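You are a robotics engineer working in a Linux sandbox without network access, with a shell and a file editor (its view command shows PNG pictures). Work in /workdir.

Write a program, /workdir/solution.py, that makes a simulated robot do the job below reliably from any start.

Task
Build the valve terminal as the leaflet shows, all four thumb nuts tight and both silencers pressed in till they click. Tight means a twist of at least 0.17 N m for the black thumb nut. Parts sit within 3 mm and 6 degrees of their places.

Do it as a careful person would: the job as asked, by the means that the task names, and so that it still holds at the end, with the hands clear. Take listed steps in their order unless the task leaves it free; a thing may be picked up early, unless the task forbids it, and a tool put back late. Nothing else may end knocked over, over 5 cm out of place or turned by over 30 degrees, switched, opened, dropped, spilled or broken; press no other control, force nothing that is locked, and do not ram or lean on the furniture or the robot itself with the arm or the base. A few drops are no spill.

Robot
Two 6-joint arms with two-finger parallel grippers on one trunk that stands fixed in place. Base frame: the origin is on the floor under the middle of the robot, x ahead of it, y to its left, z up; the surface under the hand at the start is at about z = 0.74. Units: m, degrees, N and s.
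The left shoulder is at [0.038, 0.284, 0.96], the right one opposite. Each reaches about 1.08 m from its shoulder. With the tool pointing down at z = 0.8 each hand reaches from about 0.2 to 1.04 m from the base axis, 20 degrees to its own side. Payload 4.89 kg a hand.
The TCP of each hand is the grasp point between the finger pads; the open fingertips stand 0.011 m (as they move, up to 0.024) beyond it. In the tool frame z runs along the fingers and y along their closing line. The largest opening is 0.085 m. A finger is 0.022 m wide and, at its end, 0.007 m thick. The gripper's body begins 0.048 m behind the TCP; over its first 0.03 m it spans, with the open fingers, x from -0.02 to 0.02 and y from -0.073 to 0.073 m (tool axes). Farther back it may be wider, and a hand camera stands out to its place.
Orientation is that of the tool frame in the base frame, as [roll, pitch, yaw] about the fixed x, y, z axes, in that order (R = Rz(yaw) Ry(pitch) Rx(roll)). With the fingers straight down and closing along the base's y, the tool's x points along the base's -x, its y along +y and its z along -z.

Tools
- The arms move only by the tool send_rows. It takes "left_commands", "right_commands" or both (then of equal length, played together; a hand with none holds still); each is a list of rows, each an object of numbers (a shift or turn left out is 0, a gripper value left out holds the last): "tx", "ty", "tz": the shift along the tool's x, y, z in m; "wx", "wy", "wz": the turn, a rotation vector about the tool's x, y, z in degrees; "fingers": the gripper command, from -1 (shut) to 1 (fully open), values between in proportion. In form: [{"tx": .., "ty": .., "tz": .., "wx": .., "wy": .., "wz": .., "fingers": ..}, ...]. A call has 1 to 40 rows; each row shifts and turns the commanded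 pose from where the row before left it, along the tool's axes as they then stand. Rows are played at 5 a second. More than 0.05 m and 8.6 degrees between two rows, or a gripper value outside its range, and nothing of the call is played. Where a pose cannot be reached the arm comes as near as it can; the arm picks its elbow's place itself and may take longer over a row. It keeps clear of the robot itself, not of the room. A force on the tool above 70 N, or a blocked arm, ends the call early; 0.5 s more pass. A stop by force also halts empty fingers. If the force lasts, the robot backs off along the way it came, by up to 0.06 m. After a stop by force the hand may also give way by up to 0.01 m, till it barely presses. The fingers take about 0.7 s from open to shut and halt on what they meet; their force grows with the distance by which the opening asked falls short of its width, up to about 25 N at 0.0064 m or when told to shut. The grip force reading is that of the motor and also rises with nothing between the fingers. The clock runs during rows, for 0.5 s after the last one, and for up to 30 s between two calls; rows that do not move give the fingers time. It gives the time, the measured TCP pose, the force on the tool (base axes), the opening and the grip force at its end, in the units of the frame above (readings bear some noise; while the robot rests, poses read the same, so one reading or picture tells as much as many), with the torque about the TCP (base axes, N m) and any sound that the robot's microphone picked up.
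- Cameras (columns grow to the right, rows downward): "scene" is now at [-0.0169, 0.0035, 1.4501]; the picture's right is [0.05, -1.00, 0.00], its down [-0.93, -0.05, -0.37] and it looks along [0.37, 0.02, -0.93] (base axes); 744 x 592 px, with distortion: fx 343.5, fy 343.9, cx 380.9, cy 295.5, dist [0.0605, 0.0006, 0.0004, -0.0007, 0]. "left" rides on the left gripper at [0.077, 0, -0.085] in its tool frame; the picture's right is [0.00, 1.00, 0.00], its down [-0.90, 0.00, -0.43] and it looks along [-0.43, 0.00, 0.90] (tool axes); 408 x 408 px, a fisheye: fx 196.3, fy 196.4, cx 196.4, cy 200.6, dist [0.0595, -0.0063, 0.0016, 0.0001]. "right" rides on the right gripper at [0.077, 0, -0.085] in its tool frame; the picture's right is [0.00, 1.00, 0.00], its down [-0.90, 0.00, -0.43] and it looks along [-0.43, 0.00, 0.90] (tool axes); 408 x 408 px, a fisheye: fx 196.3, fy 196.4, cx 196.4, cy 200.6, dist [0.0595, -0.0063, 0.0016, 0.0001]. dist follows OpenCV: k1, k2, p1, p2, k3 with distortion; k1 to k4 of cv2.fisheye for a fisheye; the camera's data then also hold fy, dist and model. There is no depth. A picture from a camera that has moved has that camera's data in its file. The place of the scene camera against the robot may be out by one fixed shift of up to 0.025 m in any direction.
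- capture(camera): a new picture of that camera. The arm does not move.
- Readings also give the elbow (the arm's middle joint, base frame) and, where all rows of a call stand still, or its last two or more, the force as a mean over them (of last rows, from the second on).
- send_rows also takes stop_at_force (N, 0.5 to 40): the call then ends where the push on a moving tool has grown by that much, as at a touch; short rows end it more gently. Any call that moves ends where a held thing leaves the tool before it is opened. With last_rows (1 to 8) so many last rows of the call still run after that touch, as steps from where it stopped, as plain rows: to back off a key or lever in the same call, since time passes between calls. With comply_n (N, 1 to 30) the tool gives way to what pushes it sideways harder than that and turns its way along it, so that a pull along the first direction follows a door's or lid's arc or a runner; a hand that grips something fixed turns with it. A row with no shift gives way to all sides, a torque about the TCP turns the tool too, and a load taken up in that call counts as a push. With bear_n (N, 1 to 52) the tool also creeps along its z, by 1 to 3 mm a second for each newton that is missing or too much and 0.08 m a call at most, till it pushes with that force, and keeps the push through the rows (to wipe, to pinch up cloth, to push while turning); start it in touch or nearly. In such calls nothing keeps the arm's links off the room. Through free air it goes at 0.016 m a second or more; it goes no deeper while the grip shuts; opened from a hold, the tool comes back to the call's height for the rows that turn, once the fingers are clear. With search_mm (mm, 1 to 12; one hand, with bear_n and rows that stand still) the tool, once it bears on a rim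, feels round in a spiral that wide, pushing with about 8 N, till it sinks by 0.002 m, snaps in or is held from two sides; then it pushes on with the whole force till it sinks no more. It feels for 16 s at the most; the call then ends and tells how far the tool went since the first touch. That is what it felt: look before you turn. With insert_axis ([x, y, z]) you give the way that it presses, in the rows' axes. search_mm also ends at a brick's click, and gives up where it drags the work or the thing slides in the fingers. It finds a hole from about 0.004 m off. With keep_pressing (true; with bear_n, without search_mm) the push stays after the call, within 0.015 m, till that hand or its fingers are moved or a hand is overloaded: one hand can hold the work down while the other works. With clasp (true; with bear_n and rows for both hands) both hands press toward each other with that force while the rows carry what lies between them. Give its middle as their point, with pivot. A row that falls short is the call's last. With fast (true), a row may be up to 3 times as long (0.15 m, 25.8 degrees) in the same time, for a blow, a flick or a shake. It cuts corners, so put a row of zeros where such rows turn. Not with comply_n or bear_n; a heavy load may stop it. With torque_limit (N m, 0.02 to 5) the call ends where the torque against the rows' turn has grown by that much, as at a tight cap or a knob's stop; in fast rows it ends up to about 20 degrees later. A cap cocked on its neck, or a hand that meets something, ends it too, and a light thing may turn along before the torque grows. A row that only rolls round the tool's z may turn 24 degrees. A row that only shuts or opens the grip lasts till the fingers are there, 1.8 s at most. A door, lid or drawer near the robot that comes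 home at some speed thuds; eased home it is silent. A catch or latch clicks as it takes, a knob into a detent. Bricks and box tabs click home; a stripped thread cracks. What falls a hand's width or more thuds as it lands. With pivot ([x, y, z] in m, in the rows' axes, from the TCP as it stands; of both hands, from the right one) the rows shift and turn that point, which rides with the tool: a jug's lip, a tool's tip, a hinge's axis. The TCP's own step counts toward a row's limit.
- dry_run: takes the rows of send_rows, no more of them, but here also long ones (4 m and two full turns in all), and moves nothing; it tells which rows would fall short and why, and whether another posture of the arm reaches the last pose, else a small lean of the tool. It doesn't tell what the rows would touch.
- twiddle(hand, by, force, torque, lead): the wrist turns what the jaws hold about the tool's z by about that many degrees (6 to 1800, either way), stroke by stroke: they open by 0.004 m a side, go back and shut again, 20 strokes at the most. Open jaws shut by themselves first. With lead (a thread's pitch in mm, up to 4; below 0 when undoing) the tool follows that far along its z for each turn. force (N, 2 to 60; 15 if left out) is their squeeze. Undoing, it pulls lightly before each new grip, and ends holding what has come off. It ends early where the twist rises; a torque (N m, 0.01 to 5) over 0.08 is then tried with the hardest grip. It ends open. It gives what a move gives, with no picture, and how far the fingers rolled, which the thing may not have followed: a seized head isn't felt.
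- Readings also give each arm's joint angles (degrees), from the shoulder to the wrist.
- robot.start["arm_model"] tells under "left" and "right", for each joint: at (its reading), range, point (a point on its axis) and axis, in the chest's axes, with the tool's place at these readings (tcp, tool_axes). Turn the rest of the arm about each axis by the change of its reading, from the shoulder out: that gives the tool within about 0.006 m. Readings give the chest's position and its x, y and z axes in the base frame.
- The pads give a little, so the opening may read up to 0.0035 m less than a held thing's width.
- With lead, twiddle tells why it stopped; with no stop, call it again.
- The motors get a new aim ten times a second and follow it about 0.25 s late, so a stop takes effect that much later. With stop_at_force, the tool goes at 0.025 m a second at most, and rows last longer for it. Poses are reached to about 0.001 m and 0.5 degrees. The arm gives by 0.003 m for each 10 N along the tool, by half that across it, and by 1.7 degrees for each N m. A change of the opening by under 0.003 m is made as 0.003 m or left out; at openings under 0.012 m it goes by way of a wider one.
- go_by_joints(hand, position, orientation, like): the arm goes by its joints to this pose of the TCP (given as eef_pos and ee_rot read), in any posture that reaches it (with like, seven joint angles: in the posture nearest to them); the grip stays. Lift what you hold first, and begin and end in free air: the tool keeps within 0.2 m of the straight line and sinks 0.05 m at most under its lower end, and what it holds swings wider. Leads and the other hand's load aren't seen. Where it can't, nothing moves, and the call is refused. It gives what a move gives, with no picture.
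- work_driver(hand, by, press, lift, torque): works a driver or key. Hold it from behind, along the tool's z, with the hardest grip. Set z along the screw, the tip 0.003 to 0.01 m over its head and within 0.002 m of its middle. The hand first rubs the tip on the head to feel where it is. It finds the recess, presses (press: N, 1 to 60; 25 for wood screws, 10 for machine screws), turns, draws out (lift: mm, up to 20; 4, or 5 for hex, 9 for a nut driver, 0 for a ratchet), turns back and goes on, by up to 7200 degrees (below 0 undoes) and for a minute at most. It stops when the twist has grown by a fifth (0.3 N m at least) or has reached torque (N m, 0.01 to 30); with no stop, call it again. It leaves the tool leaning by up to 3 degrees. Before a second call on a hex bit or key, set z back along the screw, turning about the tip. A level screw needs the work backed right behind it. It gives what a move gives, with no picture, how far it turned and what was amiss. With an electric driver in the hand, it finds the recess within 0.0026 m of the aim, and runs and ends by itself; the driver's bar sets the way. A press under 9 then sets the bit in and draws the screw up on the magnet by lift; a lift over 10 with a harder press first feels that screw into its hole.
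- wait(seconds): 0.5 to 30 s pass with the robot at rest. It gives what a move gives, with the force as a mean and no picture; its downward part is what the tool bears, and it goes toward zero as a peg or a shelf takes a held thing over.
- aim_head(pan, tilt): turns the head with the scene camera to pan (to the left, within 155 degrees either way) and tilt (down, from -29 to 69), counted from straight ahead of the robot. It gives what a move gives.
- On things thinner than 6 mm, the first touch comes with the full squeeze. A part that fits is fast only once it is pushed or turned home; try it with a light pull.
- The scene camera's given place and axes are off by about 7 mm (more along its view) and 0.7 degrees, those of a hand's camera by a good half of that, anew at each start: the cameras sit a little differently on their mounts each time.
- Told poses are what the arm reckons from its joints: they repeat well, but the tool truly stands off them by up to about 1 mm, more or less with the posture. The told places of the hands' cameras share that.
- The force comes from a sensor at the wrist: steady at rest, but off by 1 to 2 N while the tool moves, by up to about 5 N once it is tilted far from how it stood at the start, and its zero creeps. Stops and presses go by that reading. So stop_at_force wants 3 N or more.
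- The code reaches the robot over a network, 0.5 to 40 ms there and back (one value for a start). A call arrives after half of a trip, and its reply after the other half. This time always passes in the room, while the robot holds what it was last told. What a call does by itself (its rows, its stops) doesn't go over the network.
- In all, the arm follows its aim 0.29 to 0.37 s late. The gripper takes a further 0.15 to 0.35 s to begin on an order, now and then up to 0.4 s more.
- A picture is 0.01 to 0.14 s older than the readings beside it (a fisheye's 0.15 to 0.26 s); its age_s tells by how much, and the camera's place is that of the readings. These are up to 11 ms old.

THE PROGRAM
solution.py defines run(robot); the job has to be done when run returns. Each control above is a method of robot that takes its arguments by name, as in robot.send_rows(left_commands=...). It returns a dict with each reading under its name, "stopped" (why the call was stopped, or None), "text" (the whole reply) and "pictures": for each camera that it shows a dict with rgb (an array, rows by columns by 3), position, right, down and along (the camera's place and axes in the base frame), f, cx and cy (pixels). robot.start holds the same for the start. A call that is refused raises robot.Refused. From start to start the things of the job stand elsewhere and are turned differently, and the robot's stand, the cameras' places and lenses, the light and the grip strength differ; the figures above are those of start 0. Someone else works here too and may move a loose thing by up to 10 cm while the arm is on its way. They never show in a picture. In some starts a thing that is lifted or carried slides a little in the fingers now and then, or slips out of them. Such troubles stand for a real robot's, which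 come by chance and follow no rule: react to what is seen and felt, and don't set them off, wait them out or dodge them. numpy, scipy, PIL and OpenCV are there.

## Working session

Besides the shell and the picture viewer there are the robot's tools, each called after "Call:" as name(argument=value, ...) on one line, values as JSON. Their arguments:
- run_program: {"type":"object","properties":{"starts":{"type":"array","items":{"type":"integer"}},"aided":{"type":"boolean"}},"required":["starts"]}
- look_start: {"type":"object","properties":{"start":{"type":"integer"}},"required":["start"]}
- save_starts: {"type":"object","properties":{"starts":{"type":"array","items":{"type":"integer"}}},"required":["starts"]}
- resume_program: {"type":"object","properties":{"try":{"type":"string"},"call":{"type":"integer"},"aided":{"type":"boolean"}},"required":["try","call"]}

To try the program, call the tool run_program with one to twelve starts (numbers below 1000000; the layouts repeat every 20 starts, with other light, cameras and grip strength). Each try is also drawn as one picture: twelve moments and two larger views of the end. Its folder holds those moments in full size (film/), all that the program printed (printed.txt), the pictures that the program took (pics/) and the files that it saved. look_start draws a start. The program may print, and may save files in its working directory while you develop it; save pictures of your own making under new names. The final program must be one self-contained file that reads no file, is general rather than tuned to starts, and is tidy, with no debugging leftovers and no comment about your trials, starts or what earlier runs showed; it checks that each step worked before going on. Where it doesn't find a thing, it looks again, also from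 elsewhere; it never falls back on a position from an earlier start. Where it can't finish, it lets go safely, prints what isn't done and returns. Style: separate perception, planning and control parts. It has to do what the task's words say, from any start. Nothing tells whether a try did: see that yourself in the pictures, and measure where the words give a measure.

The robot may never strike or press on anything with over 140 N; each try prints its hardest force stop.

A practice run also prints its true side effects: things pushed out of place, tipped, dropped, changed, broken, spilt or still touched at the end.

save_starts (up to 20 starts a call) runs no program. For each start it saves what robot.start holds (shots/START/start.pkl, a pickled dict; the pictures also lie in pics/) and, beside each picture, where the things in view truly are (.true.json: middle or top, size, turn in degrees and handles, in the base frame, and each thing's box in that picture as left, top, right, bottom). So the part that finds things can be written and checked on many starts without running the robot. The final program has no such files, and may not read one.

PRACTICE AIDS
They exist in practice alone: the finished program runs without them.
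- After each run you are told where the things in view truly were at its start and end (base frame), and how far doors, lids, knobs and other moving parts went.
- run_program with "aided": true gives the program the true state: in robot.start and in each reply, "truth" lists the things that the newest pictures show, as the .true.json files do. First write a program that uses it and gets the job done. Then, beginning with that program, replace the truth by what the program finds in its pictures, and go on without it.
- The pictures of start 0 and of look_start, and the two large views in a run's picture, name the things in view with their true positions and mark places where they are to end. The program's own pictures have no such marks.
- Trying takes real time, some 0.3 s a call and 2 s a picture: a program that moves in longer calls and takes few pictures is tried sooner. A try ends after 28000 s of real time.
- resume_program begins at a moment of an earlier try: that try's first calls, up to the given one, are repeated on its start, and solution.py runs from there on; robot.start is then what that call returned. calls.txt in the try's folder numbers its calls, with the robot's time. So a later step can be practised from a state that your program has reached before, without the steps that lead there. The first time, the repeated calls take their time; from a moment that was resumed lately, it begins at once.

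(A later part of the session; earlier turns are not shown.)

```bash
cd /workdir/dev; cat src/m_grasps.py src/p_hand.py
```

```text
STAND_OFF = 0.065
STEEPEST = 62
FINGER_ROOM = 0.0015
SPREAD_TO_TAKE, SPREAD_TO_LET_GO = 0.012, 0.008


@dataclass(eq=False)
class Grasp:
    """The tool's pose in a part's frame, and the directions that may point up when the part is set down so."""
    pose: np.ndarray
    width: float
    cost: float
    stands: list


@functools.lru_cache(maxsize=None)
def grasps_of(kind):
    part, grasps = Body(kind.shape, pose()), []
    for rank, (axis, width, point, depths) in enumerate(kind.pinches):
        for angle, side, depth in itertools.product(range(0, 360, 15), (1, -1), depths):
            along = spin(axis * angle) @ np.roll(axis, 1)
            tool = pose(np.array(point) * MM + along * (depth * MM - fingertip(width * MM)),
                        np.c_[np.cross(side * axis, along), side * axis, along])
            if Body(hand_shape(width + 3), tool).distance(part, MM) < 0:
                continue
            for yaw in range(0, 180, 30) if kind.round and not axis[2] else [0]:
                spun = turned(Z * yaw) @ tool
                hand = carry(spun, hand_shape(width).corners)
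                stands = [up for up in kind.stands if angle_between(-spun[:3, 2], np.array(up)) < STEEPEST
                          and (hand @ up).min() > (kind.shape.corners @ up).min() + FINGER_ROOM]
                grasps.append(Grasp(spun, width * MM, 0.3 * rank + 0.06 * (depths[0] - depth), stands))
    return grasps


@functools.lru_cache(maxsize=None)
def leads_to_slot(kind, grasp, moves):
    """Whether a part taken with this grasp may be mounted in so many moves, if nothing is in the way."""
    if moves == 1:
        return lean_of(grasp.pose) < kind.slot_lean
    return any(stands_ready(kind, up, moves - 1) for up in grasp.stands)


@functools.lru_cache(maxsize=None)
def stands_ready(kind, up, moves):
    return any(up in grasp.stands and leads_to_slot(kind, grasp, moves) for grasp in grasps_of(kind))


@dataclass(eq=False)
class Transfer:
    """One arm takes a part with a grasp and brings it to a pose: into its slot if final, else onto the mat."""
    arm: Arm
    grasp: Grasp
    target: np.ndarray
    final: bool


class Planner:
    """Finds ways to bring a part to a slot; it is set down and taken anew where it must be turned or handed on.

    Without a slot it finds ways to move the part to a free spot. Spots near the shunned points come last."""

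    TRIALS = 1500

    def __init__(self, bench, part, slot, penalties, shunned):
        self.bench, self.part, self.slot, self.penalties, self.shunned = bench, part, slot, penalties, shunned
        self.obstacles, self.trials = bench.obstacles(without=part), 0

    def can_grip(self, arm, tool, width, spread):
        """Whether the hand can go along its fingers to this pose, shut there, and rise. No, once the trials are used up."""
        self.trials += 1
        opened, shut = Space(arm, self.obstacles, width + spread), Space(arm, self.obstacles, width)
        return (self.trials < self.TRIALS
                and all(shut.room(shifted(tool, Z * height)) > FINGER_ROOM for height in (0, 0.02, 0.05, 0.09))
                and all(opened.room(backed(tool, distance)) > FINGER_ROOM for distance in (0, 0.02, 0.04, STAND_OFF)))

    def transfers(self):
        """First moves that lead to the slot, the best first. A tilted part is first put on level ground."""
        for moves in range(1 if self.slot and is_level(self.part, 4) else 2, 5):
            self.trials = 0
            yield from self.search(self.part.pose, moves)

    def search(self, frame, moves):
        kind, options = self.part.kind, []
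        for grasp in grasps_of(kind):
            tool = frame @ grasp.pose
            if lean_of(tool) < STEEPEST and leads_to_slot(kind, grasp, moves):
                leans = [lean_of(grasp.pose)] if moves == 1 else [
                    angle_between(-grasp.pose[:3, 2], np.array(up)) for up in self.stands(grasp, moves)]
                cost = grasp.cost + (min(leans) / 45) ** 3
                options += [(cost + arm.strain(tool) + penalty(tool), arm, grasp) for arm, penalty in self.penalties.items()]
        options.sort(key=lambda option: option[0])
        options[:40] = sorted(options[:40], key=lambda option: option[0] + self.tightness(frame, option[2]))
        dead_ends = []
        for cost, arm, grasp in options:
            tool = frame @ grasp.pose
            if np.isinf(cost) or dead_ends.count(arm) >= 6:
                continue
            if not self.can_grip(arm, tool, grasp.width, SPREAD_TO_TAKE):
                continue
            if moves == 1:
                targets = self.seats(arm, grasp, tool)
            else:
                targets = (spot for up in self.stands(grasp, moves)
                           for spot in itertools.islice(self.spots(arm, grasp, tool, up), 4)
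                           if not self.slot or any(self.search(spot, moves - 1)))
            for target in itertools.islice(targets, 2):
                yield Transfer(arm, grasp, target, moves == 1)
            dead_ends.append(arm)

    def tightness(self, frame, grasp):
        """From 0 where the open fingers have room among the other loose parts, to 0.5 where they touch one."""
        hand = Body(hand_shape(round((grasp.width + SPREAD_TO_TAKE) / MM)), frame @ grasp.pose)
        others = [other for other in self.bench.loose if other is not self.part]
        return 0.5 - 0.1 * min([0.005] + [hand.distance(other, 0.005) for other in others]) / MM

    def stands(self, grasp, moves):
        return [up for up in grasp.stands if stands_ready(self.part.kind, up, moves - 1)]

    def reachable(self, arm, grasp, tool, frames):
        """Those of the part's poses at which the hand can let go of it, the easiest first."""
        effort = lambda frame: arm.strain(frame @ grasp.pose) + gap(tool, frame @ grasp.pose)[1] / 300
        return (frame for frame in sorted(frames, key=effort)
                if self.can_grip(arm, frame @ grasp.pose, grasp.width, SPREAD_TO_LET_GO))

    def seats(self, arm, grasp, tool):
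        yaws = range(0, 360, 15) if self.part.kind.round else [0]
        return self.reachable(arm, grasp, tool, [self.bench.seat(self.slot) @ turned(Z * yaw) for yaw in yaws])

    def free_points(self):
        """Points on the mat with room round them, the best first."""
        points = carry(self.bench.mat.pose, list(itertools.product(np.arange(-0.34, 0.35, 0.04), np.arange(-0.1, 0.11, 0.04), [0])))
        things = [carry(body.pose, body.shape.skin) for body in self.obstacles[1:]]
        things = np.vstack([skin[skin[:, 2] > MAT_TOP + 0.003] for skin in things])
        room = np.array([np.linalg.norm((things - point)[:, :2], axis=1).min() for point in points])
        inside = [self.bench.manifold.shape.distance(carry(inverse(self.bench.manifold.pose), [point]), MM) < MM for point in points + Z * 0.01]
        cost = (0.15 * np.linalg.norm(points - self.part.middle, axis=1) - room.clip(0, 0.09)
                + 0.15 * np.linalg.norm(points[:, :2] - (0.5, 0), axis=1) + 0.4 * (0.42 - points[:, 0]).clip(0)
                + sum(0.05 * (np.linalg.norm((points - point)[:, :2], axis=1) < 0.07) for point in self.shunned))
        return [points[index] for index in np.argsort(cost) if room[index] > 0.035 and not inside[index]]

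    def spots(self, arm, grasp, tool, up):
        """Poses on the mat to set the part down in, with the direction up pointing upward."""
        kind, tried = self.part.kind, []
        for point in self.free_points:
            if self.trials >= self.TRIALS or any(np.linalg.norm(point - other) < 0.07 for other in tried):
                continue
            tried.append(point)
            parts = [lying(kind, np.array(up), yaw, point, MAT_TOP) for yaw in range(0, 360, 30)]
            frames = [part.pose for part in parts
                      if all(part.moved(Z * 0.012).distance(body, 0.02) > 0.01 for body in self.obstacles)]
            yield from itertools.islice(self.reachable(arm, grasp, tool, frames), 1)


def screwing_range(arm, obstacles, tool, width):
    """The widest range of yaws, from the highest down, through which an upright hand can roll at a place."""
    solution, spaces = arm.solve(tool), [Space(arm, obstacles, width + spread) for spread in (0, SPREAD_TO_LET_GO)]
    if not solution:
        return []
    free = lambda yaw: all(space.room(pointing_down(tool[:3, 3] + Z * height, yaw)) > 0.003
                           for space in spaces for height in (0, 0.03))
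    yaws = np.arange(144, -145, -6) - arm.side * solution[0][0]
    return max((list(run) for is_free, run in itertools.groupby(yaws, free) if is_free), key=len, default=[])


# =====================================================================================
# Control
# =====================================================================================

class Setback(Exception):
    """A step did not work out as planned."""


@dataclass(eq=False)
class Load(Part):
    """A held part; its pose is in the tool frame."""
    grasp: Grasp = None


class Hand:
    """One arm with its gripper and camera. Its aim is the pose that the arm was last told to take."""

    def __init__(self, robot, name):
        self.robot, self.name, self.reply = robot, name, robot.start
        self.arm = Arm(robot.start["arm_model"][name], np.array(robot.start["chest position"]))
        self.aim, self.load, self.camera, self.snaps = self.tool, None, None, 0

    def reading(self, key):
        return self.reply[f"{self.name}_{key}"]

    @property
    def tool(self):
        return pose(self.reading("eef_pos"), Rotation.from_euler("xyz", self.reading("ee_rot"), degrees=True).as_matrix())

    @property
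    def width(self):
        return self.load.grasp.width if self.load else self.reading("width")

    def holds(self, width):
        return -0.0045 < self.reading("width") - width < 0.0025 and self.reading("grasp_force") > 2

    @property
    def grips_something(self):
        return self.reading("width") > 0.004 and self.reading("grasp_force") > 10

    def space(self, obstacles):
        return Space(self.arm, obstacles, self.width, self.load)

    def rows(self, poses):
        steps = [inverse(a) @ b for a, b in zip([self.aim, *poses], poses)]
        return [dict(zip(("tx", "ty", "tz", "wx", "wy", "wz"), np.r_[step[:3, 3], spin_of(step[:3, :3])].tolist()))
                for step in steps]

    def path(self, corners, step=0.04, turn=8.0, pause=1):
        poses = []
        for start, corner in zip([self.aim, *corners], corners):
            if not alike(start, corner, 1e-5, 0.01):
                poses += glide(self.arm, start, corner, step, turn) + [corner] * pause
        return poses or [self.aim]

    def send(self, rows, **options):
        """Play rows. Tells whether the robot stopped them early."""
        self.reply = self.robot.send_rows(**{f"{self.name}_commands": rows}, **options)
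        self.snaps += "heard: snap" in self.reply["text"]
        if self.load and not self.holds(self.load.grasp.width):
            name, self.aim, self.load = self.load.kind.name, self.tool, None
            raise Setback(f"the {name} slipped out of the fingers")
        return bool(self.reply["stopped"])

    def play(self, poses, **options):
        for first in range(0, len(poses), 40):
            batch = poses[first:first + 40]
            stopped = self.send(self.rows(batch), **options)
            self.aim = batch[-1]
            if stopped or not alike(self.aim, self.tool, 0.02, 10):
                return True
        return False

    def rest(self):
        """Wait till the arm stands still."""
        for _ in range(5):
            before = self.tool
            self.reply = self.robot.wait(seconds=0.5)
            if alike(before, self.tool, 0.0003, 0.15):
                return

    def reaches(self, *corners):
        """Whether the robot can follow a way without meeting itself."""
        rows = self.rows(self.path(corners, step=0.1, turn=25, pause=0))
        return len(rows) <= 40 and "every row" in self.robot.dry_run(**{f"{self.name}_commands": rows})["text"]

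    def move(self, *corners):
        """Go through free air, and make sure of having arrived."""
        for way in (corners, corners[-1:], corners[-1:]):
            stopped = self.play(self.path(way, pause=2))
            if stopped or gap(self.aim, self.tool)[0] > MM:
                self.rest()
            distance, angle = gap(self.aim, self.tool)
            if not stopped and distance < 1.2 * MM and angle < 0.7:
                error = inverse(self.aim) @ self.tool
                self.aim = self.aim @ pose(0.3 * error[:3, 3], spin(0.3 * spin_of(error[:3, :3])))
                return
            self.aim = self.tool
            if stopped:
                break
        if stopped or distance > 3 * MM:
            raise Setback("the arm did not get where it was sent")

    def travel(self, goal, obstacles):
        """Go round the obstacles to a pose. Tells whether there was a way."""
        route = self.space(obstacles).route(self.aim, goal)
        if not route or not self.reaches(*route):
            return False
        self.move(*route)
        return True

    def feel(self, goal, step=MM, force=4):
        """Go straight toward a pose till something is touched. Tells whether that happened."""
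        way = unit(goal[:3, 3] - self.aim[:3, 3])
        touched = self.play(self.path([goal], step), stop_at_force=force)
        if touched:
            self.aim = shifted(goal, way * ((self.tool - goal)[:3, 3] @ way))
        return touched

    def is_hemmed_in(self):
        """Whether something holds the load from both sides, across the fingers' closing line."""
        middle, across = self.aim, unit(np.cross(self.aim[:3, 1], Z))
        touches = [self.feel(shifted(middle, across * reach)) for reach in (0.006, -0.006)]
        self.move(middle)
        return all(touches)

    def roll(self, angle, per_row=24, advance=0.0, **options):
        """Turn about the fingers' axis, clockwise from above if positive.

        Gives the angle turned, and whether the torque limit ended the turn."""
        count, before = int(np.ceil(abs(angle) / per_row)) or 1, self.reading("joint angles")[-1]
        stopped = self.send([{"wz": float(angle / count), "tz": float(advance / count)}] * count + [{}] * 2, **options)
        resisted = stopped and "torque grew" in self.reply["text"]
        if stopped:
            self.rest()
        self.aim = self.tool if stopped else self.aim @ pose(Z * advance, spin(Z * angle))
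        return abs(self.reading("joint angles")[-1] - before), resisted

    def bear(self, force):
        self.send([{}] * 5, bear_n=force)
        self.aim = shifted(self.aim, Z * (self.tool - self.aim)[2, 3])

    def set_opening(self, width):
        self.send([{"fingers": float(2 * width / 0.085 - 1)}])

    def let_go(self, width):
        self.load = None
        self.set_opening(width)

    def withdraw(self, distance=STAND_OFF):
        self.move(backed(self.aim, distance))

    def picture(self):
        self.rest()
        data = self.robot.capture(camera=self.name)["pictures"][self.name]
        self.camera = self.camera or Camera(data, CAMERA_MOUNT)
        return Picture(data["rgb"], self.camera, self.tool, hand_shape(round(self.width / MM)))
```

```bash
cd /workdir/dev; sed -n 1,260p src/q_job.py
```

```text
def spread_views(earlier, slant):
    """A merit for viewpoints: that far off the vertical, and away from the earlier directions."""
    return lambda tool, sight: (min([60] + [angle_between(sight, other) for other in earlier]) / 40
                                - abs(angle_between(sight, Z) - slant) / 40)


class Lookout:
    """Takes the hands where their cameras see what the bench needs to know. One hand works, the other is parked."""

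    TRAVEL_WIDTH = 0.04

    def __init__(self, robot):
        self.robot, self.hands = robot, [Hand(robot, name) for name in HANDS]
        self.hand = self.bench = None
        self.sweeps = 0

    def use(self, arm):
        """Make the hand of that arm the working one; with None both are parked."""
        if self.hand and self.hand.arm is not arm:
            middle = pointing_down((0.45, 0.25 * self.hand.arm.side, 1.1))
            obstacles = self.bench.obstacles()
            if not self.hand.travel(self.hand.arm.park, obstacles) and not (
                    self.hand.travel(middle, obstacles) and self.hand.travel(self.hand.arm.park, obstacles)):
                raise Setback("there is no way to park the arm")
        self.hand = next((hand for hand in self.hands if hand.arm is arm), None)
        return self.hand

    def take_stock(self):
        for hand in self.hands:
            hand.move(raised(hand.aim, 1.15), hand.arm.park)
            hand.set_opening(self.TRAVEL_WIDTH)
        self.look_over_table()
        for hand in self.hands:
            self.use(hand.arm)
            self.calibrate_camera()
        self.sweep()

    def look_over_table(self):
        for pan, tilt in ((0, 55), (0, 65), (25, 55), (-25, 55), (0, 40)):
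            self.robot.aim_head(pan=pan, tilt=tilt)
            data = self.robot.capture(camera="scene")["pictures"]["scene"]
            axes = Rotation.from_matrix(np.c_[data["right"], data["down"], data["along"]]).as_matrix()
            picture = Picture(data["rgb"], Camera(data, pose()), pose(data["position"], axes))
            mat = find_mat(picture)
            if mat:
                self.bench = Bench(picture, mat)
                return
        raise Setback("the work mat is nowhere to be seen")

    def look(self, target, distance, merit, more_obstacles=()):
        """A list with one picture of the target from the best viewpoint; empty if none can be reached."""
        obstacles = self.bench.obstacles() + list(more_obstacles)
        failed = []
        for tool in self.hand.space(obstacles).viewpoints(self.hand.aim, target, distance, merit):
            if any(alike(tool, other, 0.06, 45) for other in failed):
                continue
            if self.hand.travel(tool, obstacles):
                return [self.hand.picture()]
            failed.append(tool)
            if len(failed) == 12:
                break
        return []

    def look_round(self, target, distance, count, slant=25, earlier=()):
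        """The earlier pictures and so many more of the target, each from another side."""
        pictures = list(earlier)
        for _ in range(count):
            merit = spread_views([unit(p.eye - target) for p in pictures], slant)
            new = self.look(target, distance, merit)
            if not new and len(pictures) < 2 and not self.hand.load:
                self.use(next(hand.arm for hand in self.hands if hand is not self.hand))
                new = self.look(target, distance, merit)
            pictures += new
        if len(pictures) < 2:
            raise Setback("the camera cannot get to where it should look from")
        return pictures

    def calibrate_camera(self):
        """Learn how the working hand's camera sits on its mount, and where the manifold stands."""
        bench = self.bench
        doubt = [bench.leaflet.moved(-bench.mat.pose[:3, 1] * 0.05)]
        rolled = lambda yaw: lambda tool, sight: sight[2] - gap(tool, pointing_down(0 * Z, yaw * self.hand.arm.side))[1] / 60
        for distance in (0.28, 0.36, 0.24):
            pictures = self.look(bench.manifold.middle, distance, rolled(0), doubt)
            if not pictures:
                continue
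            bench.manifold = orient_manifold(bench.manifold, pictures)
            middle = carry(bench.manifold.pose, (-0.026, 0, 0))
            for yaw in (-100, -10, 80):
                pictures += self.look(middle, 0.17, rolled(yaw), doubt)
            pictures += self.look(middle, 0.2, lambda tool, sight: -angle_between(sight, Z - 0.6 * X) / 30, doubt)
            self.hand.camera.mount = CAMERA_MOUNT
            if calibrate(bench.manifold, pictures, []) > 0.42:
                bench.refine_furniture(pictures)
                return
            bench.manifold = find_manifold(pictures, bench.mat, bench.leaflet)
        raise Setback("the manifold cannot be made out")

    def sweep(self):
        """Look over the whole work area, each time from other places."""
        across, rows, slant = (((0, 0.21, 0.42), (-0.1, 0.12), 0), ((0.08, 0.28, 0.48), (-0.14, 0.02, 0.22), 25),
                               ((-0.05, 0.14, 0.35, 0.5), (-0.08, 0.1, 0.3), 35))[self.sweeps % 3]
        self.sweeps += 1
        pictures = []
        for hand in sorted(self.hands, key=lambda hand: hand is not self.hand):
            self.use(hand.arm)
            for number, y in enumerate(rows):
                for x in across[::(-1) ** number]:
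                    target = carry(self.bench.mat.pose, (-hand.arm.side * x, y, 0))
                    pictures += self.look(target, 0.27, lambda tool, sight: -abs(angle_between(sight, Z) - slant) / 30
                                          - gap(tool, pointing_down(0 * Z))[1] / (100 + 10 * slant))
        self.bench.refine_furniture(pictures)
        self.bench.update_parts(pictures)

    def search_near(self, point):
        """Look for parts round a point, and make sure of the manifold if that is in view."""
        target = np.r_[point[:2], max(MAT_TOP, self.bench.terrain.height(point)) + 0.02]
        pictures = self.look_round(target, 0.24, 3)
        if np.linalg.norm(self.bench.manifold.middle - target) < 0.2 and not self.bench.track_manifold(pictures):
            self.bench.regain_manifold(pictures)
        self.bench.update_parts(pictures, target)

    def examine(self, part):
        """The part as close pictures show it, and those pictures."""
        point, pictures = part.middle, []
        for slant in (25, 38):
            pictures = self.look_round(point, 0.17, 2, slant, pictures)
            self.bench.update_parts(pictures, point, [part])
            found = [other for other in self.bench.loose
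                     if other.kind is part.kind and np.linalg.norm(other.middle - point) < 0.02]
            if found and found[0].pose[2, 2] > 0.998 and not self.bench.terrain.uneven(point):
                break
        if not found:
            raise Setback(f"the {part.kind.name} is no longer where it was seen")
        return found[0], pictures


def next_probe(touches):
    """The likeliest offset of a hole, given the offsets tried and their touches' heights over its rim.

    A low touch was in the hole's chamfer."""
    offsets = np.array(list(itertools.product(np.arange(-10, 11), np.arange(-10, 11), [0]))) * 0.5 * MM
    odds, rim = np.exp(-0.5 * np.sum(offsets ** 2, axis=1) / 0.0015 ** 2), max([0] + [height for _, height in touches])
    for offset, height in touches:
        away = np.linalg.norm(offsets - offset, axis=1)
        odds *= np.where(away < 0.6 * MM, 1e-4, 1) * np.where(away > 1.7 * MM, 1, 10 if height < rim - 1.5 * MM else 0.5)
    return offsets[odds.argmax()]


class Fitter:
    """Builds the terminal, step by step as the leaflet lists them."""

    ATTEMPTS = 20
    CLEAR_OF_STUDS = 0.095
    PITCH = MM
    FIRM_TWIST, LEAST_TWIST = 0.27, 0.21  # N m; a tight thumb nut takes 0.17
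    WIGGLES = ((0, 0), (0, 0), (3, 0), (0, 1.3), (0, -1.3), (-3, 0), (6, 0), (0, 2.6), (0, -2.6))

    def __init__(self, robot):
        self.robot, self.lookout = robot, Lookout(robot)
        self.done, self.failed_grasps, self.spots_used, self.last_handled = [], [], [], None

    @property
    def bench(self):
        return self.lookout.bench

    @property
    def hand(self):
        return self.lookout.hand

    def build(self):
        self.lookout.take_stock()
        for slot in LEAFLET_STEPS:
            self.complete(slot)
            self.done.append(slot)

    def complete(self, slot):
        fasten = {THUMB_NUT: self.tighten, MUFFLER: self.press_home}.get(slot.kind, lambda slot: None)
        self.lookout.sweeps, self.spots_used = 1, []
        for _ in range(self.ATTEMPTS):
            try:
                self.put_aside()
                if slot not in self.bench.filled:
                    self.advance(slot)
                if slot in self.bench.filled:
                    return fasten(slot)
            except (Setback, self.robot.Refused) as reason:
                print(f"{slot.name}: {reason}")
                self.get_clear()
        raise Setback(f"the {slot.name} could not be fitted")

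    def get_clear(self):
        """Lift the hand off the work. A part that has slipped but still hangs in the fingers is first let down."""
        hand = self.hand
        with contextlib.suppress(Setback):
            if hand:
                hand.rest()
            if hand and hand.grips_something and not hand.load:
                hand.feel(shifted(hand.aim, Z * (TABLE_HEIGHT - hand.aim[2, 3])), 0.004)
                hand.set_opening(min(hand.width + SPREAD_TO_TAKE, 0.085))
                hand.withdraw()
            if hand and hand.aim[2, 3] < TABLE_HEIGHT + 0.2:
                hand.feel(shifted(hand.aim, Z * 0.05), 0.005, 10)

    def planner(self, part, slot):
        def penalty(hand):
            return lambda tool: 0.5 * (hand is not self.hand) + 1.5 * sum(
                alike(tool, failed, 0.008, 20) for failed in self.failed_grasps)
        return Planner(self.bench, part, slot, {hand.arm: penalty(hand) for hand in self.lookout.hands},
                       self.spots_used)

    def choose_part(self, slot):
        """A loose part for the slot. If one is missing, it is looked for first."""
        if self.bench.spares(slot.kind)[1] and self.last_handled is not None:
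            point, self.last_handled = self.last_handled, None
            self.lookout.search_near(point)
        while not self.bench.spares(slot.kind)[0]:
            if self.lookout.sweeps > 3:
                raise Setback(f"no {slot.kind.name} can be found")
            self.lookout.sweep()
        seat = self.bench.seat(slot)[:3, 3]
        return min(self.bench.spares(slot.kind)[0], key=lambda part: np.linalg.norm(part.middle - seat))

    def advance(self, slot):
        """Make one move toward filling the slot. If there is no way, the part that is most in the way is moved."""
        part = self.choose_part(slot)
        if not self.transfer(part, slot):
            hindrance = self.bench.hindrance(part, slot)
            if not (hindrance and self.transfer(hindrance, None)):
                raise Setback(f"there is no way to take the {part.kind.name}")

    def transfer(self, part, slot):
        """Bring a part to the slot, or put it where it can be taken better. Tells whether there was a way."""
        first = next(self.planner(part, slot).transfers(), None)
        self.lookout.use(first.arm if first else min((hand.arm for hand in self.lookout.hands),
                                                     key=lambda arm: np.linalg.norm(arm.base - part.middle)))
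        self.last_handled = part.middle
        part, pictures = self.lookout.examine(part)
        transfer = self.approach(part, slot)
        if not transfer:
            return False
        self.take(part, transfer.grasp, pictures)
        if not self.carry_over(transfer.target, self.CLEAR_OF_STUDS - slot.place[2] * MM if transfer.final else 0.03):
            raise Setback(f"there is no way to carry the {part.kind.name}")
        if transfer.final:
            self.mount(slot, inverse(self.bench.seat(slot)) @ transfer.target)
        else:
            self.set_down(transfer.target)
        return True

    def approach(self, part, slot):
        """Bring a hand before the part, for the best transfer that the robot can carry out; None if there is none."""
        for transfer in self.planner(part, slot).transfers():
            hand, grip = self.lookout.use(transfer.arm), transfer.grasp.pose
            start, end = part.pose @ grip, transfer.target @ grip
            if (hand.reaches(backed(start, STAND_OFF), start, shifted(start, Z * 0.1))
                    and hand.reaches(shifted(end, Z * 0.1), end, backed(end, STAND_OFF))
                    and hand.travel(backed(start, STAND_OFF), self.bench.obstacles())):
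```

```bash
cd /workdir/dev; sed -n 261,490p src/q_job.py; cat devlog.py
```

```text
                return transfer
        return None

    def take(self, part, grasp, pictures):
        hand, opening = self.hand, grasp.width + SPREAD_TO_TAKE
        hand.set_opening(opening)
        if not self.bench.confirm(part, pictures + [hand.picture()]):
            raise Setback(f"the {part.kind.name} has moved")
        tool = part.pose @ grasp.pose
        hand.move(backed(tool, STAND_OFF - 0.005))
        if not hand.feel(tool, 0.005, 5):
            hand.move(tool)
        arrived = alike(hand.tool, tool, 0.003, 2)
        if arrived:
            hand.set_opening(0)
        if not (arrived and hand.holds(grasp.width)):
            self.failed_grasps += [tool, tool @ turned(Z * 180)]
            hand.set_opening(opening)
            hand.withdraw()
            raise Setback(f"the fingers did not get round the {part.kind.name}")
        self.bench.loose.remove(part)
        off = (inverse(tool) @ hand.tool)[:3, 3] * (1, 0, 1)
        hand.load = Load(part.shape, inverse(grasp.pose @ pose(off)), part.kind, part.quality, grasp)
        space = hand.space(self.bench.obstacles())
        lifts = [shifted(hand.aim, Z * height) for height in (0.03, 0.05, 0.07, 0.09)]
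        if hand.feel(next((lift for lift in lifts if space.room(lift) > 0.005), lifts[-1]), 0.005, 12):
            hand.let_go(opening)
            hand.withdraw()
            raise Setback(f"the {part.kind.name} is caught on something")

    def carry_over(self, frame, height):
        """Carry the load to that height above a pose of its own. Tells whether there was a way."""
        try:
            return self.hand.travel(shifted(frame @ inverse(self.hand.load.pose), Z * height), self.bench.obstacles())
        finally:
            self.last_handled = self.hand.tool[:3, 3]

    def set_down(self, frame):
        """Lower the load toward a pose of its own till it rests on something, and let go."""
        hand, load = self.hand, self.hand.load
        tool = frame @ inverse(load.pose)
        if not hand.feel(shifted(tool, Z * 0.006), 0.003):
            hand.feel(shifted(tool, -Z * 0.008))
        self.bench.loose.append(Part(load.shape, hand.tool @ load.pose, load.kind, load.quality))
        self.spots_used.append(frame[:3, 3])
        hand.let_go(load.grasp.width + SPREAD_TO_LET_GO)
        hand.withdraw()

    def put_aside(self):
        """Set down on the mat what the working hand still holds."""
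        if not (self.hand and self.hand.load):
            return
        hand, load = self.hand, self.hand.load
        planner = self.planner(Part(load.shape, hand.aim @ load.pose, load.kind), None)
        for up in sorted(load.grasp.stands, key=lambda up: -(planner.part.pose[2, :3] @ up)):
            for frame in itertools.islice(planner.spots(hand.arm, load.grasp, hand.aim, up), 8):
                if hand.reaches(frame @ load.grasp.pose) and self.carry_over(frame, 0.03):
                    return self.set_down(frame)
        self.set_down(shifted(planner.part.pose, Z * (TABLE_HEIGHT - planner.part.middle[2])))

    def sight_slot(self):
        """Measure the manifold, and the load if there is one, in a new picture."""
        hand, picture, held = self.hand, self.hand.picture(), []
        if hand.load:
            hand.load.pose = measure_load(hand.load, picture)
            held = [Body(hand.load.shape, picture.carrier @ hand.load.pose)]
        if not self.bench.track_manifold([picture], held):
            self.bench.regain_manifold(self.lookout.look_round(self.bench.manifold.middle, 0.27, 2))
            raise Setback("the manifold was not where it had been")
        return picture

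    def mount(self, slot, spun):
        """Put the load on its stud or into its port, spun as planned if it is round."""
        hand, load = self.hand, self.hand.load
        seated = lambda: self.bench.seat(slot) @ spun @ inverse(load.pose)
        self.sight_slot()
        hand.move(raised(seated(), hand.aim[2, 3]))
        if hand.feel(shifted(seated(), Z * (slot.entry + 0.01)), 0.005):
            raise Setback("something stands over the slot")
        self.sight_slot()
        hand.snaps = 0
        self.slide_home(slot, self.find_entry(slot, seated()))
        if lean_of(hand.aim) > 10 and not hand.is_hemmed_in():
            raise Setback(f"the {slot.kind.name} went down beside its place")
        hand.let_go(load.grasp.width + SPREAD_TO_LET_GO)
        hand.withdraw()
        picture = self.sight_slot()
        if not slot.rest:
            distance, angle = self.bench.misfit(slot, [picture])
            if distance > 0.005 or angle > 5:
                raise Setback(f"the {slot.kind.name} does not sit at its place")
        self.bench.filled[slot], self.last_handled = slot.rest, None

    def find_entry(self, slot, seated):
        """Probe till the load goes over its stud or into its port. Gives the tool's pose for its place below."""
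        hand, touches = self.hand, []
        while len(touches) < 24:
            offset = next_probe(touches)
            tool = shifted(seated, offset)
            above = shifted(tool, Z * (slot.entry + 0.004))
            hand.move(raised(hand.aim, above[2, 3]), above)
            hand.feel(shifted(tool, Z * (slot.entry - 0.005)), force=5)
            height = (hand.tool - tool)[2, 3] - slot.entry
            if height < -0.003:
                return tool
            touches.append((offset, height))
        hand.move(shifted(hand.aim, Z * 0.02))
        raise Setback(f"the {slot.kind.name} does not go on")

    def slide_home(self, slot, tool):
        """Lower the load till it rests. If it lands too high, it is tipped and swung a little; at last it is drawn off."""
        hand = self.hand
        for tip, yaw in self.WIGGLES:
            height = (hand.aim - tool)[2, 3]
            pivot = self.bench.manifold.pose @ pose(slot.foot + Z * min(slot.entry - height, 0.03))
            wiggled = pivot @ turned((tip, 0, yaw)) @ inverse(pivot) @ tool
            if tip or yaw:
                hand.move(shifted(wiggled, Z * (height + 0.003)))
            if height < 0.02 or not hand.feel(shifted(wiggled, Z * 0.018), 0.004, 10):
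                hand.feel(shifted(wiggled, Z * (slot.rest - 0.005)), force=5 if slot.rest else 8)
            if (hand.tool - wiggled)[2, 3] < slot.rest + min(0.006, (slot.entry - slot.rest) / 2):
                return
        if not hand.feel(shifted(tool, Z * (slot.entry + 0.015)), 0.004, 15):
            raise Setback(f"the {slot.kind.name} does not slide down")

    def go_over(self, slot, choose):
        """Bring a hand above a slot. choose gives for an arm a tool pose there, or None."""
        for hand in sorted(self.lookout.hands, key=lambda hand: hand is not self.hand):
            tool = choose(hand.arm)
            if tool is not None and self.lookout.use(hand.arm).travel(backed(tool, STAND_OFF), self.bench.obstacles()):
                return hand
        raise Setback(f"no hand gets to the {slot.name}")

    def tighten(self, slot):
        """Run a thumb nut down with a light grip, stroke by stroke, and tighten it with a firm one."""
        bench, grasp = self.bench, max(grasps_of(THUMB_NUT), key=lambda grasp: -grasp.cost - lean_of(grasp.pose))
        place = lambda: (bench.seat(slot, 1.5 * MM) @ grasp.pose)[:3, 3]
        around = [body for body in bench.obstacles() if gap(body.pose, bench.seat(slot, bench.filled[slot]))[0] > 1e-6]
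        ranges = {hand.arm: screwing_range(hand.arm, around, pointing_down(place()), grasp.width) for hand in self.lookout.hands}
        hand = self.go_over(slot, lambda arm: pointing_down(place(), ranges[arm][0]) if len(ranges[arm]) > 8 else None)
        yaws, opening = ranges[hand.arm], grasp.width + SPREAD_TO_LET_GO
        hand.set_opening(opening)
        self.sight_slot()
        start, stroke = pointing_down(place(), yaws[0]), yaws[0] - yaws[-1]
        hand.move(backed(start, STAND_OFF - 0.005))
        try:
            if hand.feel(start, 0.005, 5):
                raise Setback("the fingers did not get round the thumb nut")
            self.screw(slot, start, stroke, grasp.width)
        finally:
            hand.let_go(opening)
            hand.withdraw()
        bench.filled[slot] = 0.0

    def screw(self, slot, start, stroke, width):
        """The nut is tight when two strokes with the firm grip have ended at the torque limit."""
        hand, turns, snug, stops, limit = self.hand, 0.0, False, 0, self.FIRM_TWIST
        for _ in range(int(2.5 * slot.rest / self.PITCH * 360 / stroke)):
            hand.move(start)
            hand.set_opening(0 if snug else width - 0.0035)
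            if not hand.holds(width):
                del self.bench.filled[slot]
                raise Setback("the thumb nut is not on its stud")
            if snug:
                angle, resisted = hand.roll(min(stroke, 120), per_row=4, torque_limit=limit)
                stops += resisted
                limit = self.FIRM_TWIST if resisted else max(self.LEAST_TWIST, limit - 0.03)
                if stops == 2:
                    return
            else:
                angle, resisted = hand.roll(stroke, advance=self.PITCH * stroke / 360, torque_limit=0.1)
            turns += angle / 360
            snug = resisted or stops > 0 or turns > slot.rest / self.PITCH + 0.7
            hand.set_opening(width + SPREAD_TO_LET_GO)
            hand.roll(-angle)
        raise Setback("the thumb nut does not get tight")

    def press_home(self, slot):
        """Press a silencer in with the tips of the shut fingers till it clicks."""
        bench, snaps = self.bench, self.hand.snaps
        place = lambda: carry(bench.seat(slot), Z * (SILENCER.high[2] + fingertip(0)))

        def choose(arm):
            space, tools = Space(arm, bench.obstacles(), 0), [pointing_down(place(), yaw) for yaw in range(0, 360, 30)]
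            return min((tool for tool in tools if space.room(shifted(tool, Z * 0.008)) > 0.003), default=None,
                       key=lambda tool: arm.strain(tool) + gap(tool, self.hand.aim)[1] / 300)

        hand = self.go_over(slot, choose)
        hand.set_opening(0)
        self.sight_slot()
        tool, hand.snaps = pose(place(), hand.aim[:3, :3]), snaps
        hand.move(shifted(tool, Z * 0.012))
        there = hand.feel(shifted(tool, -Z * 0.004))
        for force in (20, 28, 36):
            if there and not hand.snaps:
                hand.bear(force)
        height = (hand.tool - tool)[2, 3]
        hand.withdraw()
        hand.set_opening(Lookout.TRAVEL_WIDTH)
        if not there:
            del bench.filled[slot]
            raise Setback("the silencer is not in its port")
        if not hand.snaps and height > slot.rest / 2:
            raise Setback("the silencer did not click")
        bench.filled[slot] = 0.0

    def finish(self):
        """Put down what is still held, take the hands away, and tell what is not done."""
        for step in (self.put_aside, lambda: self.lookout.use(None)):
            try:
                step()
            except (Setback, self.robot.Refused) as reason:
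                print(reason)
        missing = [slot.name for slot in LEAFLET_STEPS if slot not in self.done]
        print("Not done: " + ", ".join(missing) if missing else "The valve terminal is built.")


def run(robot):
    fitter = Fitter(robot)
    try:
        fitter.build()
    except (Setback, robot.Refused) as reason:
        print(f"Stopping: {reason}")
    finally:
        fitter.finish()


# ---- development log (not part of the final program)
import time, pickle, resource, traceback, faulthandler
DOG=open("dog.txt","w")
class Spy:
    def __init__(s, robot): s.r=robot; s.start=robot.start; s.Refused=robot.Refused; s.n=0; s.t=0; s.truth=robot.start.get('truth'); s.last={}; s.pic=0; s.shots=[]
    def __getattr__(s, name):
        def call(**a):
            faulthandler.dump_traceback_later(900,exit=True,file=DOG); r=getattr(s.r,name)(**a); s.n+=1; s.t=r.get('t',s.t)
            if name=='capture':
                s.truth=r.get('truth'); s.pic+=1; d=dict(r['pictures'][a['camera']]); d.update(cam=a['camera'],truth=s.truth,read={k:v for k,v in s.last.items() if k not in('pictures','truth','text')},t=s.t,n=s.n); s.shots.append(d)
            elif 't' in r: s.last=r
            extra=[l[:150] for l in r['text'].split('\n') if l.startswith('heard') or (l.startswith('stopped') and 'as was asked' not in l and 'amount asked' not in l) or 'fall short' in l or 'fell short' in l]
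            if extra: log('      !',name,extra)
            return r
        return call
def log(*a):
    with open('log.txt','a') as f: print('%4d %6.1f p%-3d'%(SPY.n,SPY.t,len(SPY.shots)-1),*a,file=f)
def vs_truth(body,word=None):
    if not SPY.truth: return ''
    c=body.middle; T=[t for t in SPY.truth if word is None or word in t['name']]
    if not T: return 'unseen'
    t=min(T,key=lambda t:np.linalg.norm(np.array(t['centre'])-c)); yaw=Rotation.from_matrix(body.pose[:3,:3]).as_euler('xyz',degrees=True)[2]
    return f"[err {np.round((c-t['centre'])*1e3,1)} yaw {wrap(yaw-t['yaw']):.1f} tilt {angle_between(body.pose[:3,2],Z):.1f}/{t['tilt']}]"
def dsc(p): return f"{p.kind.name} {np.round(p.middle,3)} tilt {angle_between(p.pose[:3,2],Z):.0f} q {p.quality:.2f} {vs_truth(p,p.kind.name.split()[-1])}"
def hook(owner,name,after=None,before=None):
    f=getattr(owner,name) if not isinstance(owner,dict) else owner[name]
    def g(*a,**k):
        if before: log(before(*a,**k))
        r=f(*a,**k)
        if after:
            try: m=after(r,*a,**k)
            except Exception as e: m=f'hook {name} {e!r}'
            if m: log(m)
        return r
    if isinstance(owner,dict): owner[name]=g
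    else: setattr(owner,name,g)
G=globals()
_si=Setback.__init__
def _init(s,*a): _si(s,*a); log('SETBACK',*a)
Setback.__init__=_init
hook(G,'calibrate',lambda r,m,P,o: f"calibrate {len(P)} share {r:.2f} mount {np.round((inverse(CAMERA_MOUNT)@P[0].camera.mount)[:3,3]*1e3,1)} {np.round(spin_of((inverse(CAMERA_MOUNT)@P[0].camera.mount)[:3,:3]),2)} {vs_truth(m,'manifold')}")
hook(Bench,'refine_furniture',lambda r,b,P: f"furniture mat {np.round(b.mat.pose[:2,3],3)} {heading(b.mat.pose[:3,0]):.1f} leaflet {np.round(b.leaflet.pose[:2,3],3)} {heading(b.leaflet.pose[:3,0]):.1f}")
hook(Bench,'update_parts',lambda r,b,P,near=None,h=(): f"  update {len(P)} pics, {len(b.loose)} loose"+('' if near is not None else ''.join('\n                    '+dsc(p) for p in b.loose)))
hook(Lookout,'examine',lambda r,s,p: f"  examined {s.hand.name} {len(r[1])} "+dsc(r[0]))
hook(Lookout,'search_near',before=lambda s,p: f'search_near {np.round(p,3)}')
hook(Lookout,'sweep',before=lambda s: f'sweep {s.sweeps}')
hook(Fitter,'complete',before=lambda s,slot: f'== {slot.name}   cpu {time.process_time():.0f}')
hook(Fitter,'approach',lambda r,s,p,slot: '  NO PLAN' if not r else f"  plan {s.hand.name} w {r.grasp.width*1e3:.0f} c {r.grasp.cost:.2f} lean {lean_of(p.pose@r.grasp.pose):.0f}>{lean_of(r.target@r.grasp.pose):.0f} final {r.final} {np.round(r.target[:3,3],3)}")
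hook(Bench,'confirm',lambda r,b,p,P: f"  confirm {r} q {b.survey(P[-1:]).quality(p,P[-1:]):.2f} "+dsc(p))
hook(Fitter,'take',lambda r,s,*a: f"  took w {s.hand.reading('width')} f {s.hand.reading('grasp_force')}")
_ml=measure_load
def measure_load(load,pic):
    r=_ml(load,pic); e=r@inverse(load.pose); c=carry(r,load.shape.middle)-load.middle; SPY.shots[-1]['load']=(load.kind.name,load.pose,r,load.grasp.width); SPY.shots[-1]['mount']=pic.camera.mount
    log(f"  load d {np.round(c*1e3,1)} {np.round(spin_of(e[:3,:3]),1)} {vs_truth(Body(load.shape,pic.carrier@r),load.kind.name.split()[-1])}"); return r
_fe=fit_edges
def fit_edges(*a,**k):
    SPY.share=_fe(*a,**k); return SPY.share
_tm=Bench.track_manifold
def _track(b,P,o=()):
    old=b.manifold.pose; r=_tm(b,P,o); e=inverse(old)@b.manifold.pose; SPY.shots[-1].update(M=b.manifold.pose,mount=P[0].camera.mount,filled={s.name:h for s,h in b.filled.items()})
    log(f"  track {SPY.share:.2f} d {np.round(e[:2,3]*1e3,1)} {spin_of(e[:3,:3])[2]:.2f}"); return r
Bench.track_manifold=_track
hook(Bench,'misfit',lambda r,*a: f"  misfit {r[0]*1e3:.1f} {r[1]:.1f}")
_feel=Hand.feel
def _f(s,goal,step=MM,force=4):
    r=_feel(s,goal,step,force)
    if r or step==MM: log(f"    feel {r} short {np.round((s.tool-goal)[:3,3]*1e3,1)} F {s.reading('force')}")
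    return r
Hand.feel=_f
hook(Hand,'roll',lambda r,s,a,**k: a>0 and (r[1] or k['torque_limit']>0.1) and f"    roll {a:.0f}: {r[0]:.0f} {r[1]} limit {k['torque_limit']:.2f} F {s.reading('force')} w {s.reading('width')} {s.reading('grasp_force')}")
hook(Hand,'bear',lambda r,s,f: f"    bear {f} snaps {s.snaps} z {s.tool[2,3]:.4f} F {s.reading('force')}")
hook(Bench,'hindrance',lambda r,*a: f'  hindrance {r and dsc(r)}')
hook(Bench,'regain_manifold',lambda r,b,P: f"  regain {vs_truth(b.manifold,'manifold')}")
hook(Fitter,'set_down',lambda r,s,f: '  set down')
_run=run
def run(robot):
    global SPY
    np.set_printoptions(precision=4,suppress=True,linewidth=200)
    SPY=Spy(robot); t0=time.time()
    try: _run(SPY)
    except Exception: log(traceback.format_exc()); raise
    finally:
        log('END real',round(time.time()-t0),'cpu',round(time.process_time()),'MB',resource.getrusage(resource.RUSAGE_SELF).ru_maxrss//1024)
        faulthandler.cancel_dump_traceback_later(); pickle.dump(SPY.shots,open('shots.pkl','wb'))
```

```bash
cd /workdir; awk '$1>=855 && $1<=1200' runs/022_start8/log.txt | cut -c1-200 | head -120; cat runs/022_start8/printed.txt
```

```text
 858 1301.2 p97      roll 120: 2 True limit 0.27 F [-2.1, 0.0, 0.5] w 0.024 43.6
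 860 1303.8 p97  == thumb nut on the orange valve   cpu 136
 872 1319.8 p99    update 2 pics, 3 loose
 872 1319.8 p99    examined right 2 thumb nut [ 0.604 -0.32   0.759] tilt 0 q 0.79 [err [ 0.3 -0.6 -0.1] yaw 80.5 tilt 0.0/0]
 876 1324.2 p99    plan right w 25 c 0.00 lean 0>0 final True [0.51  0.027 0.849]
 879 1326.0 p100   confirm True q 0.76 thumb nut [ 0.604 -0.32   0.759] tilt 0 q 0.79 [err [ 0.2 -0.6 -0.2] yaw 80.4 tilt 0.0/0]
 886 1337.8 p100   took w 0.0245 f 44.1
 892 1345.2 p101   load d [0.  0.  4.5] [ 0.  -0.1 -0. ] [err [  0.5   0.3 -43.2] yaw 75.1 tilt 0.2/1]
 892 1345.2 p101   track 0.65 d [-1.   0.1] -0.03
 896 1349.0 p102   load d [0. 0. 0.] [0. 0. 0.] [err [ -0.1   0.  -42.9] yaw 75.1 tilt 0.2/1]
 896 1349.0 p102   track 0.74 d [0.2 0.3] 0.15
 898 1353.1 p102     feel False short [ 0.3  0.2 -0.5] F [-0.3, 0.8, 0.9]
 899 1355.1 p102     feel False short [0.2 0.  0.7] F [0.2, 0.8, 2.7]
 901 1358.2 p102       ! send_rows ['heard: thud']
 903 1359.2 p103   track 0.67 d [-0.2 -0.1] -0.11
 908 1367.8 p104   track 0.70 d [-0.1  0. ] 0.19
 912 1374.4 p104 SETBACK the thumb nut is not on its stud
 915 1378.1 p104 sweep 1
 999 1461.2 p122 furniture mat [0.482 0.011] -89.1 leaflet [ 0.817 -0.075] -96.5
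 999 1461.2 p122   update 18 pics, 3 loose
1007 1478.3 p124   update 2 pics, 3 loose
1017 1497.5 p126   update 4 pics, 3 loose
1017 1497.5 p126   examined left 4 thumb nut [ 0.441 -0.082  0.765] tilt 90 q 0.73 [err [-2.4  3.9 -0.3] yaw -0.8 tilt 90.0/90]
1021 1505.8 p126   plan left w 25 c 0.33 lean 45>45 final False [ 0.465 -0.129  0.752]
1024 1508.2 p127   confirm True q 0.77 thumb nut [ 0.441 -0.082  0.765] tilt 90 q 0.73 [err [-2.4  3.9 -0.3] yaw -0.8 tilt 90.0/90]
1029 1517.7 p127   took w 0.0245 f 43.7
1033 1527.6 p127     feel True short [-0.2 -0.3  5.8] F [-1.9, -1.5, -1.9]
1035 1530.2 p127   set down
1043 1536.7 p129   update 2 pics, 3 loose
1051 1549.8 p131   update 4 pics, 4 loose
1051 1549.8 p131   examined left 4 thumb nut [ 0.465 -0.129  0.76 ] tilt 180 q 0.85 [err [-0.  -0.4  0.9] yaw 130.5 tilt 180.0/180]
1057 1568.2 p131   plan right w 25 c 1.08 lean 60>30 final False [ 0.537 -0.128  0.764]
1060 1570.7 p132   confirm True q 0.81 thumb nut [ 0.465 -0.129  0.76 ] tilt 180 q 0.85 [err [-0.1 -0.3  1. ] yaw 130.1 tilt 180.0/180]
1065 1580.2 p132   took w 0.0245 f 43.6
1069 1589.6 p132     feel True short [0.6 0.  7.8] F [1.0, 3.7, -0.1]
1071 1592.4 p132   set down
1080 1599.6 p134   update 2 pics, 4 loose
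1088 1610.8 p136   update 4 pics, 4 loose
1088 1610.8 p136   examined right 4 thumb nut [ 0.545 -0.129  0.765] tilt 90 q 0.69 [err [-0.3 -0.5 -0.5] yaw 0.6 tilt 90.0/90]
1092 1621.1 p136   plan right w 25 c 0.33 lean 45>45 final False [ 0.466 -0.209  0.752]
1095 1623.5 p137   confirm True q 0.45 thumb nut [ 0.545 -0.129  0.765] tilt 90 q 0.69 [err [-0.4 -0.6 -0.4] yaw 0.6 tilt 90.0/90]
1100 1632.8 p137   took w 0.024 f 44.2
1104 1642.2 p137     feel True short [0.2 0.5 8.4] F [3.9, 4.9, 1.1]
1106 1644.9 p137   set down
1114 1651.3 p139   update 2 pics, 4 loose
1114 1651.3 p139   examined right 2 thumb nut [ 0.466 -0.208  0.759] tilt 0 q 0.80 [err [ 0.2 -0.5  0.2] yaw 160.0 tilt 0.0/0]
1118 1655.2 p139   plan right w 25 c 0.00 lean 0>0 final True [0.511 0.027 0.849]
1121 1657.7 p140   confirm True q 0.71 thumb nut [ 0.466 -0.208  0.759] tilt 0 q 0.80 [err [ 0.1 -0.4  0.1] yaw 160.1 tilt 0.0/0]
1126 1667.1 p140   took w 0.0245 f 43.6
1130 1671.6 p141   load d [0. 0. 0.] [0. 0. 0.] [err [ 0.5 -0.4  0.5] yaw 161.5 tilt 0.1/1]
1130 1671.6 p141   track 0.68 d [0.2 0.2] -0.19
1134 1675.5 p142   load d [0. 0. 0.] [0. 0. 0.] [err [ 0.5 -0.4  1. ] yaw 162.0 tilt 0.1/1]
1134 1675.5 p142   track 0.65 d [-0.  0.] 0.04
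1136 1679.3 p142     feel True short [0.  0.  1.5] F [0.2, 0.6, 1.3]
1137 1680.7 p142     feel True short [0.  0.  6.7] F [0.3, 0.7, 0.9]
1141 1684.4 p143   track 0.61 d [-0.3 -0.2] -0.02
1146 1692.5 p144   track 0.66 d [ 0.2 -0. ] 0.15
1191 1786.3 p144     roll 288: 141 True limit 0.10 F [-0.1, 0.9, 0.2] w 0.024 11.0
1198 1797.5 p144     roll 120: 28 True limit 0.27 F [0.3, 0.5, 0.0] w 0.0248 43.4
thumb nut on the orange valve: the thumb nut is not on its stud
The valve terminal is built.
```

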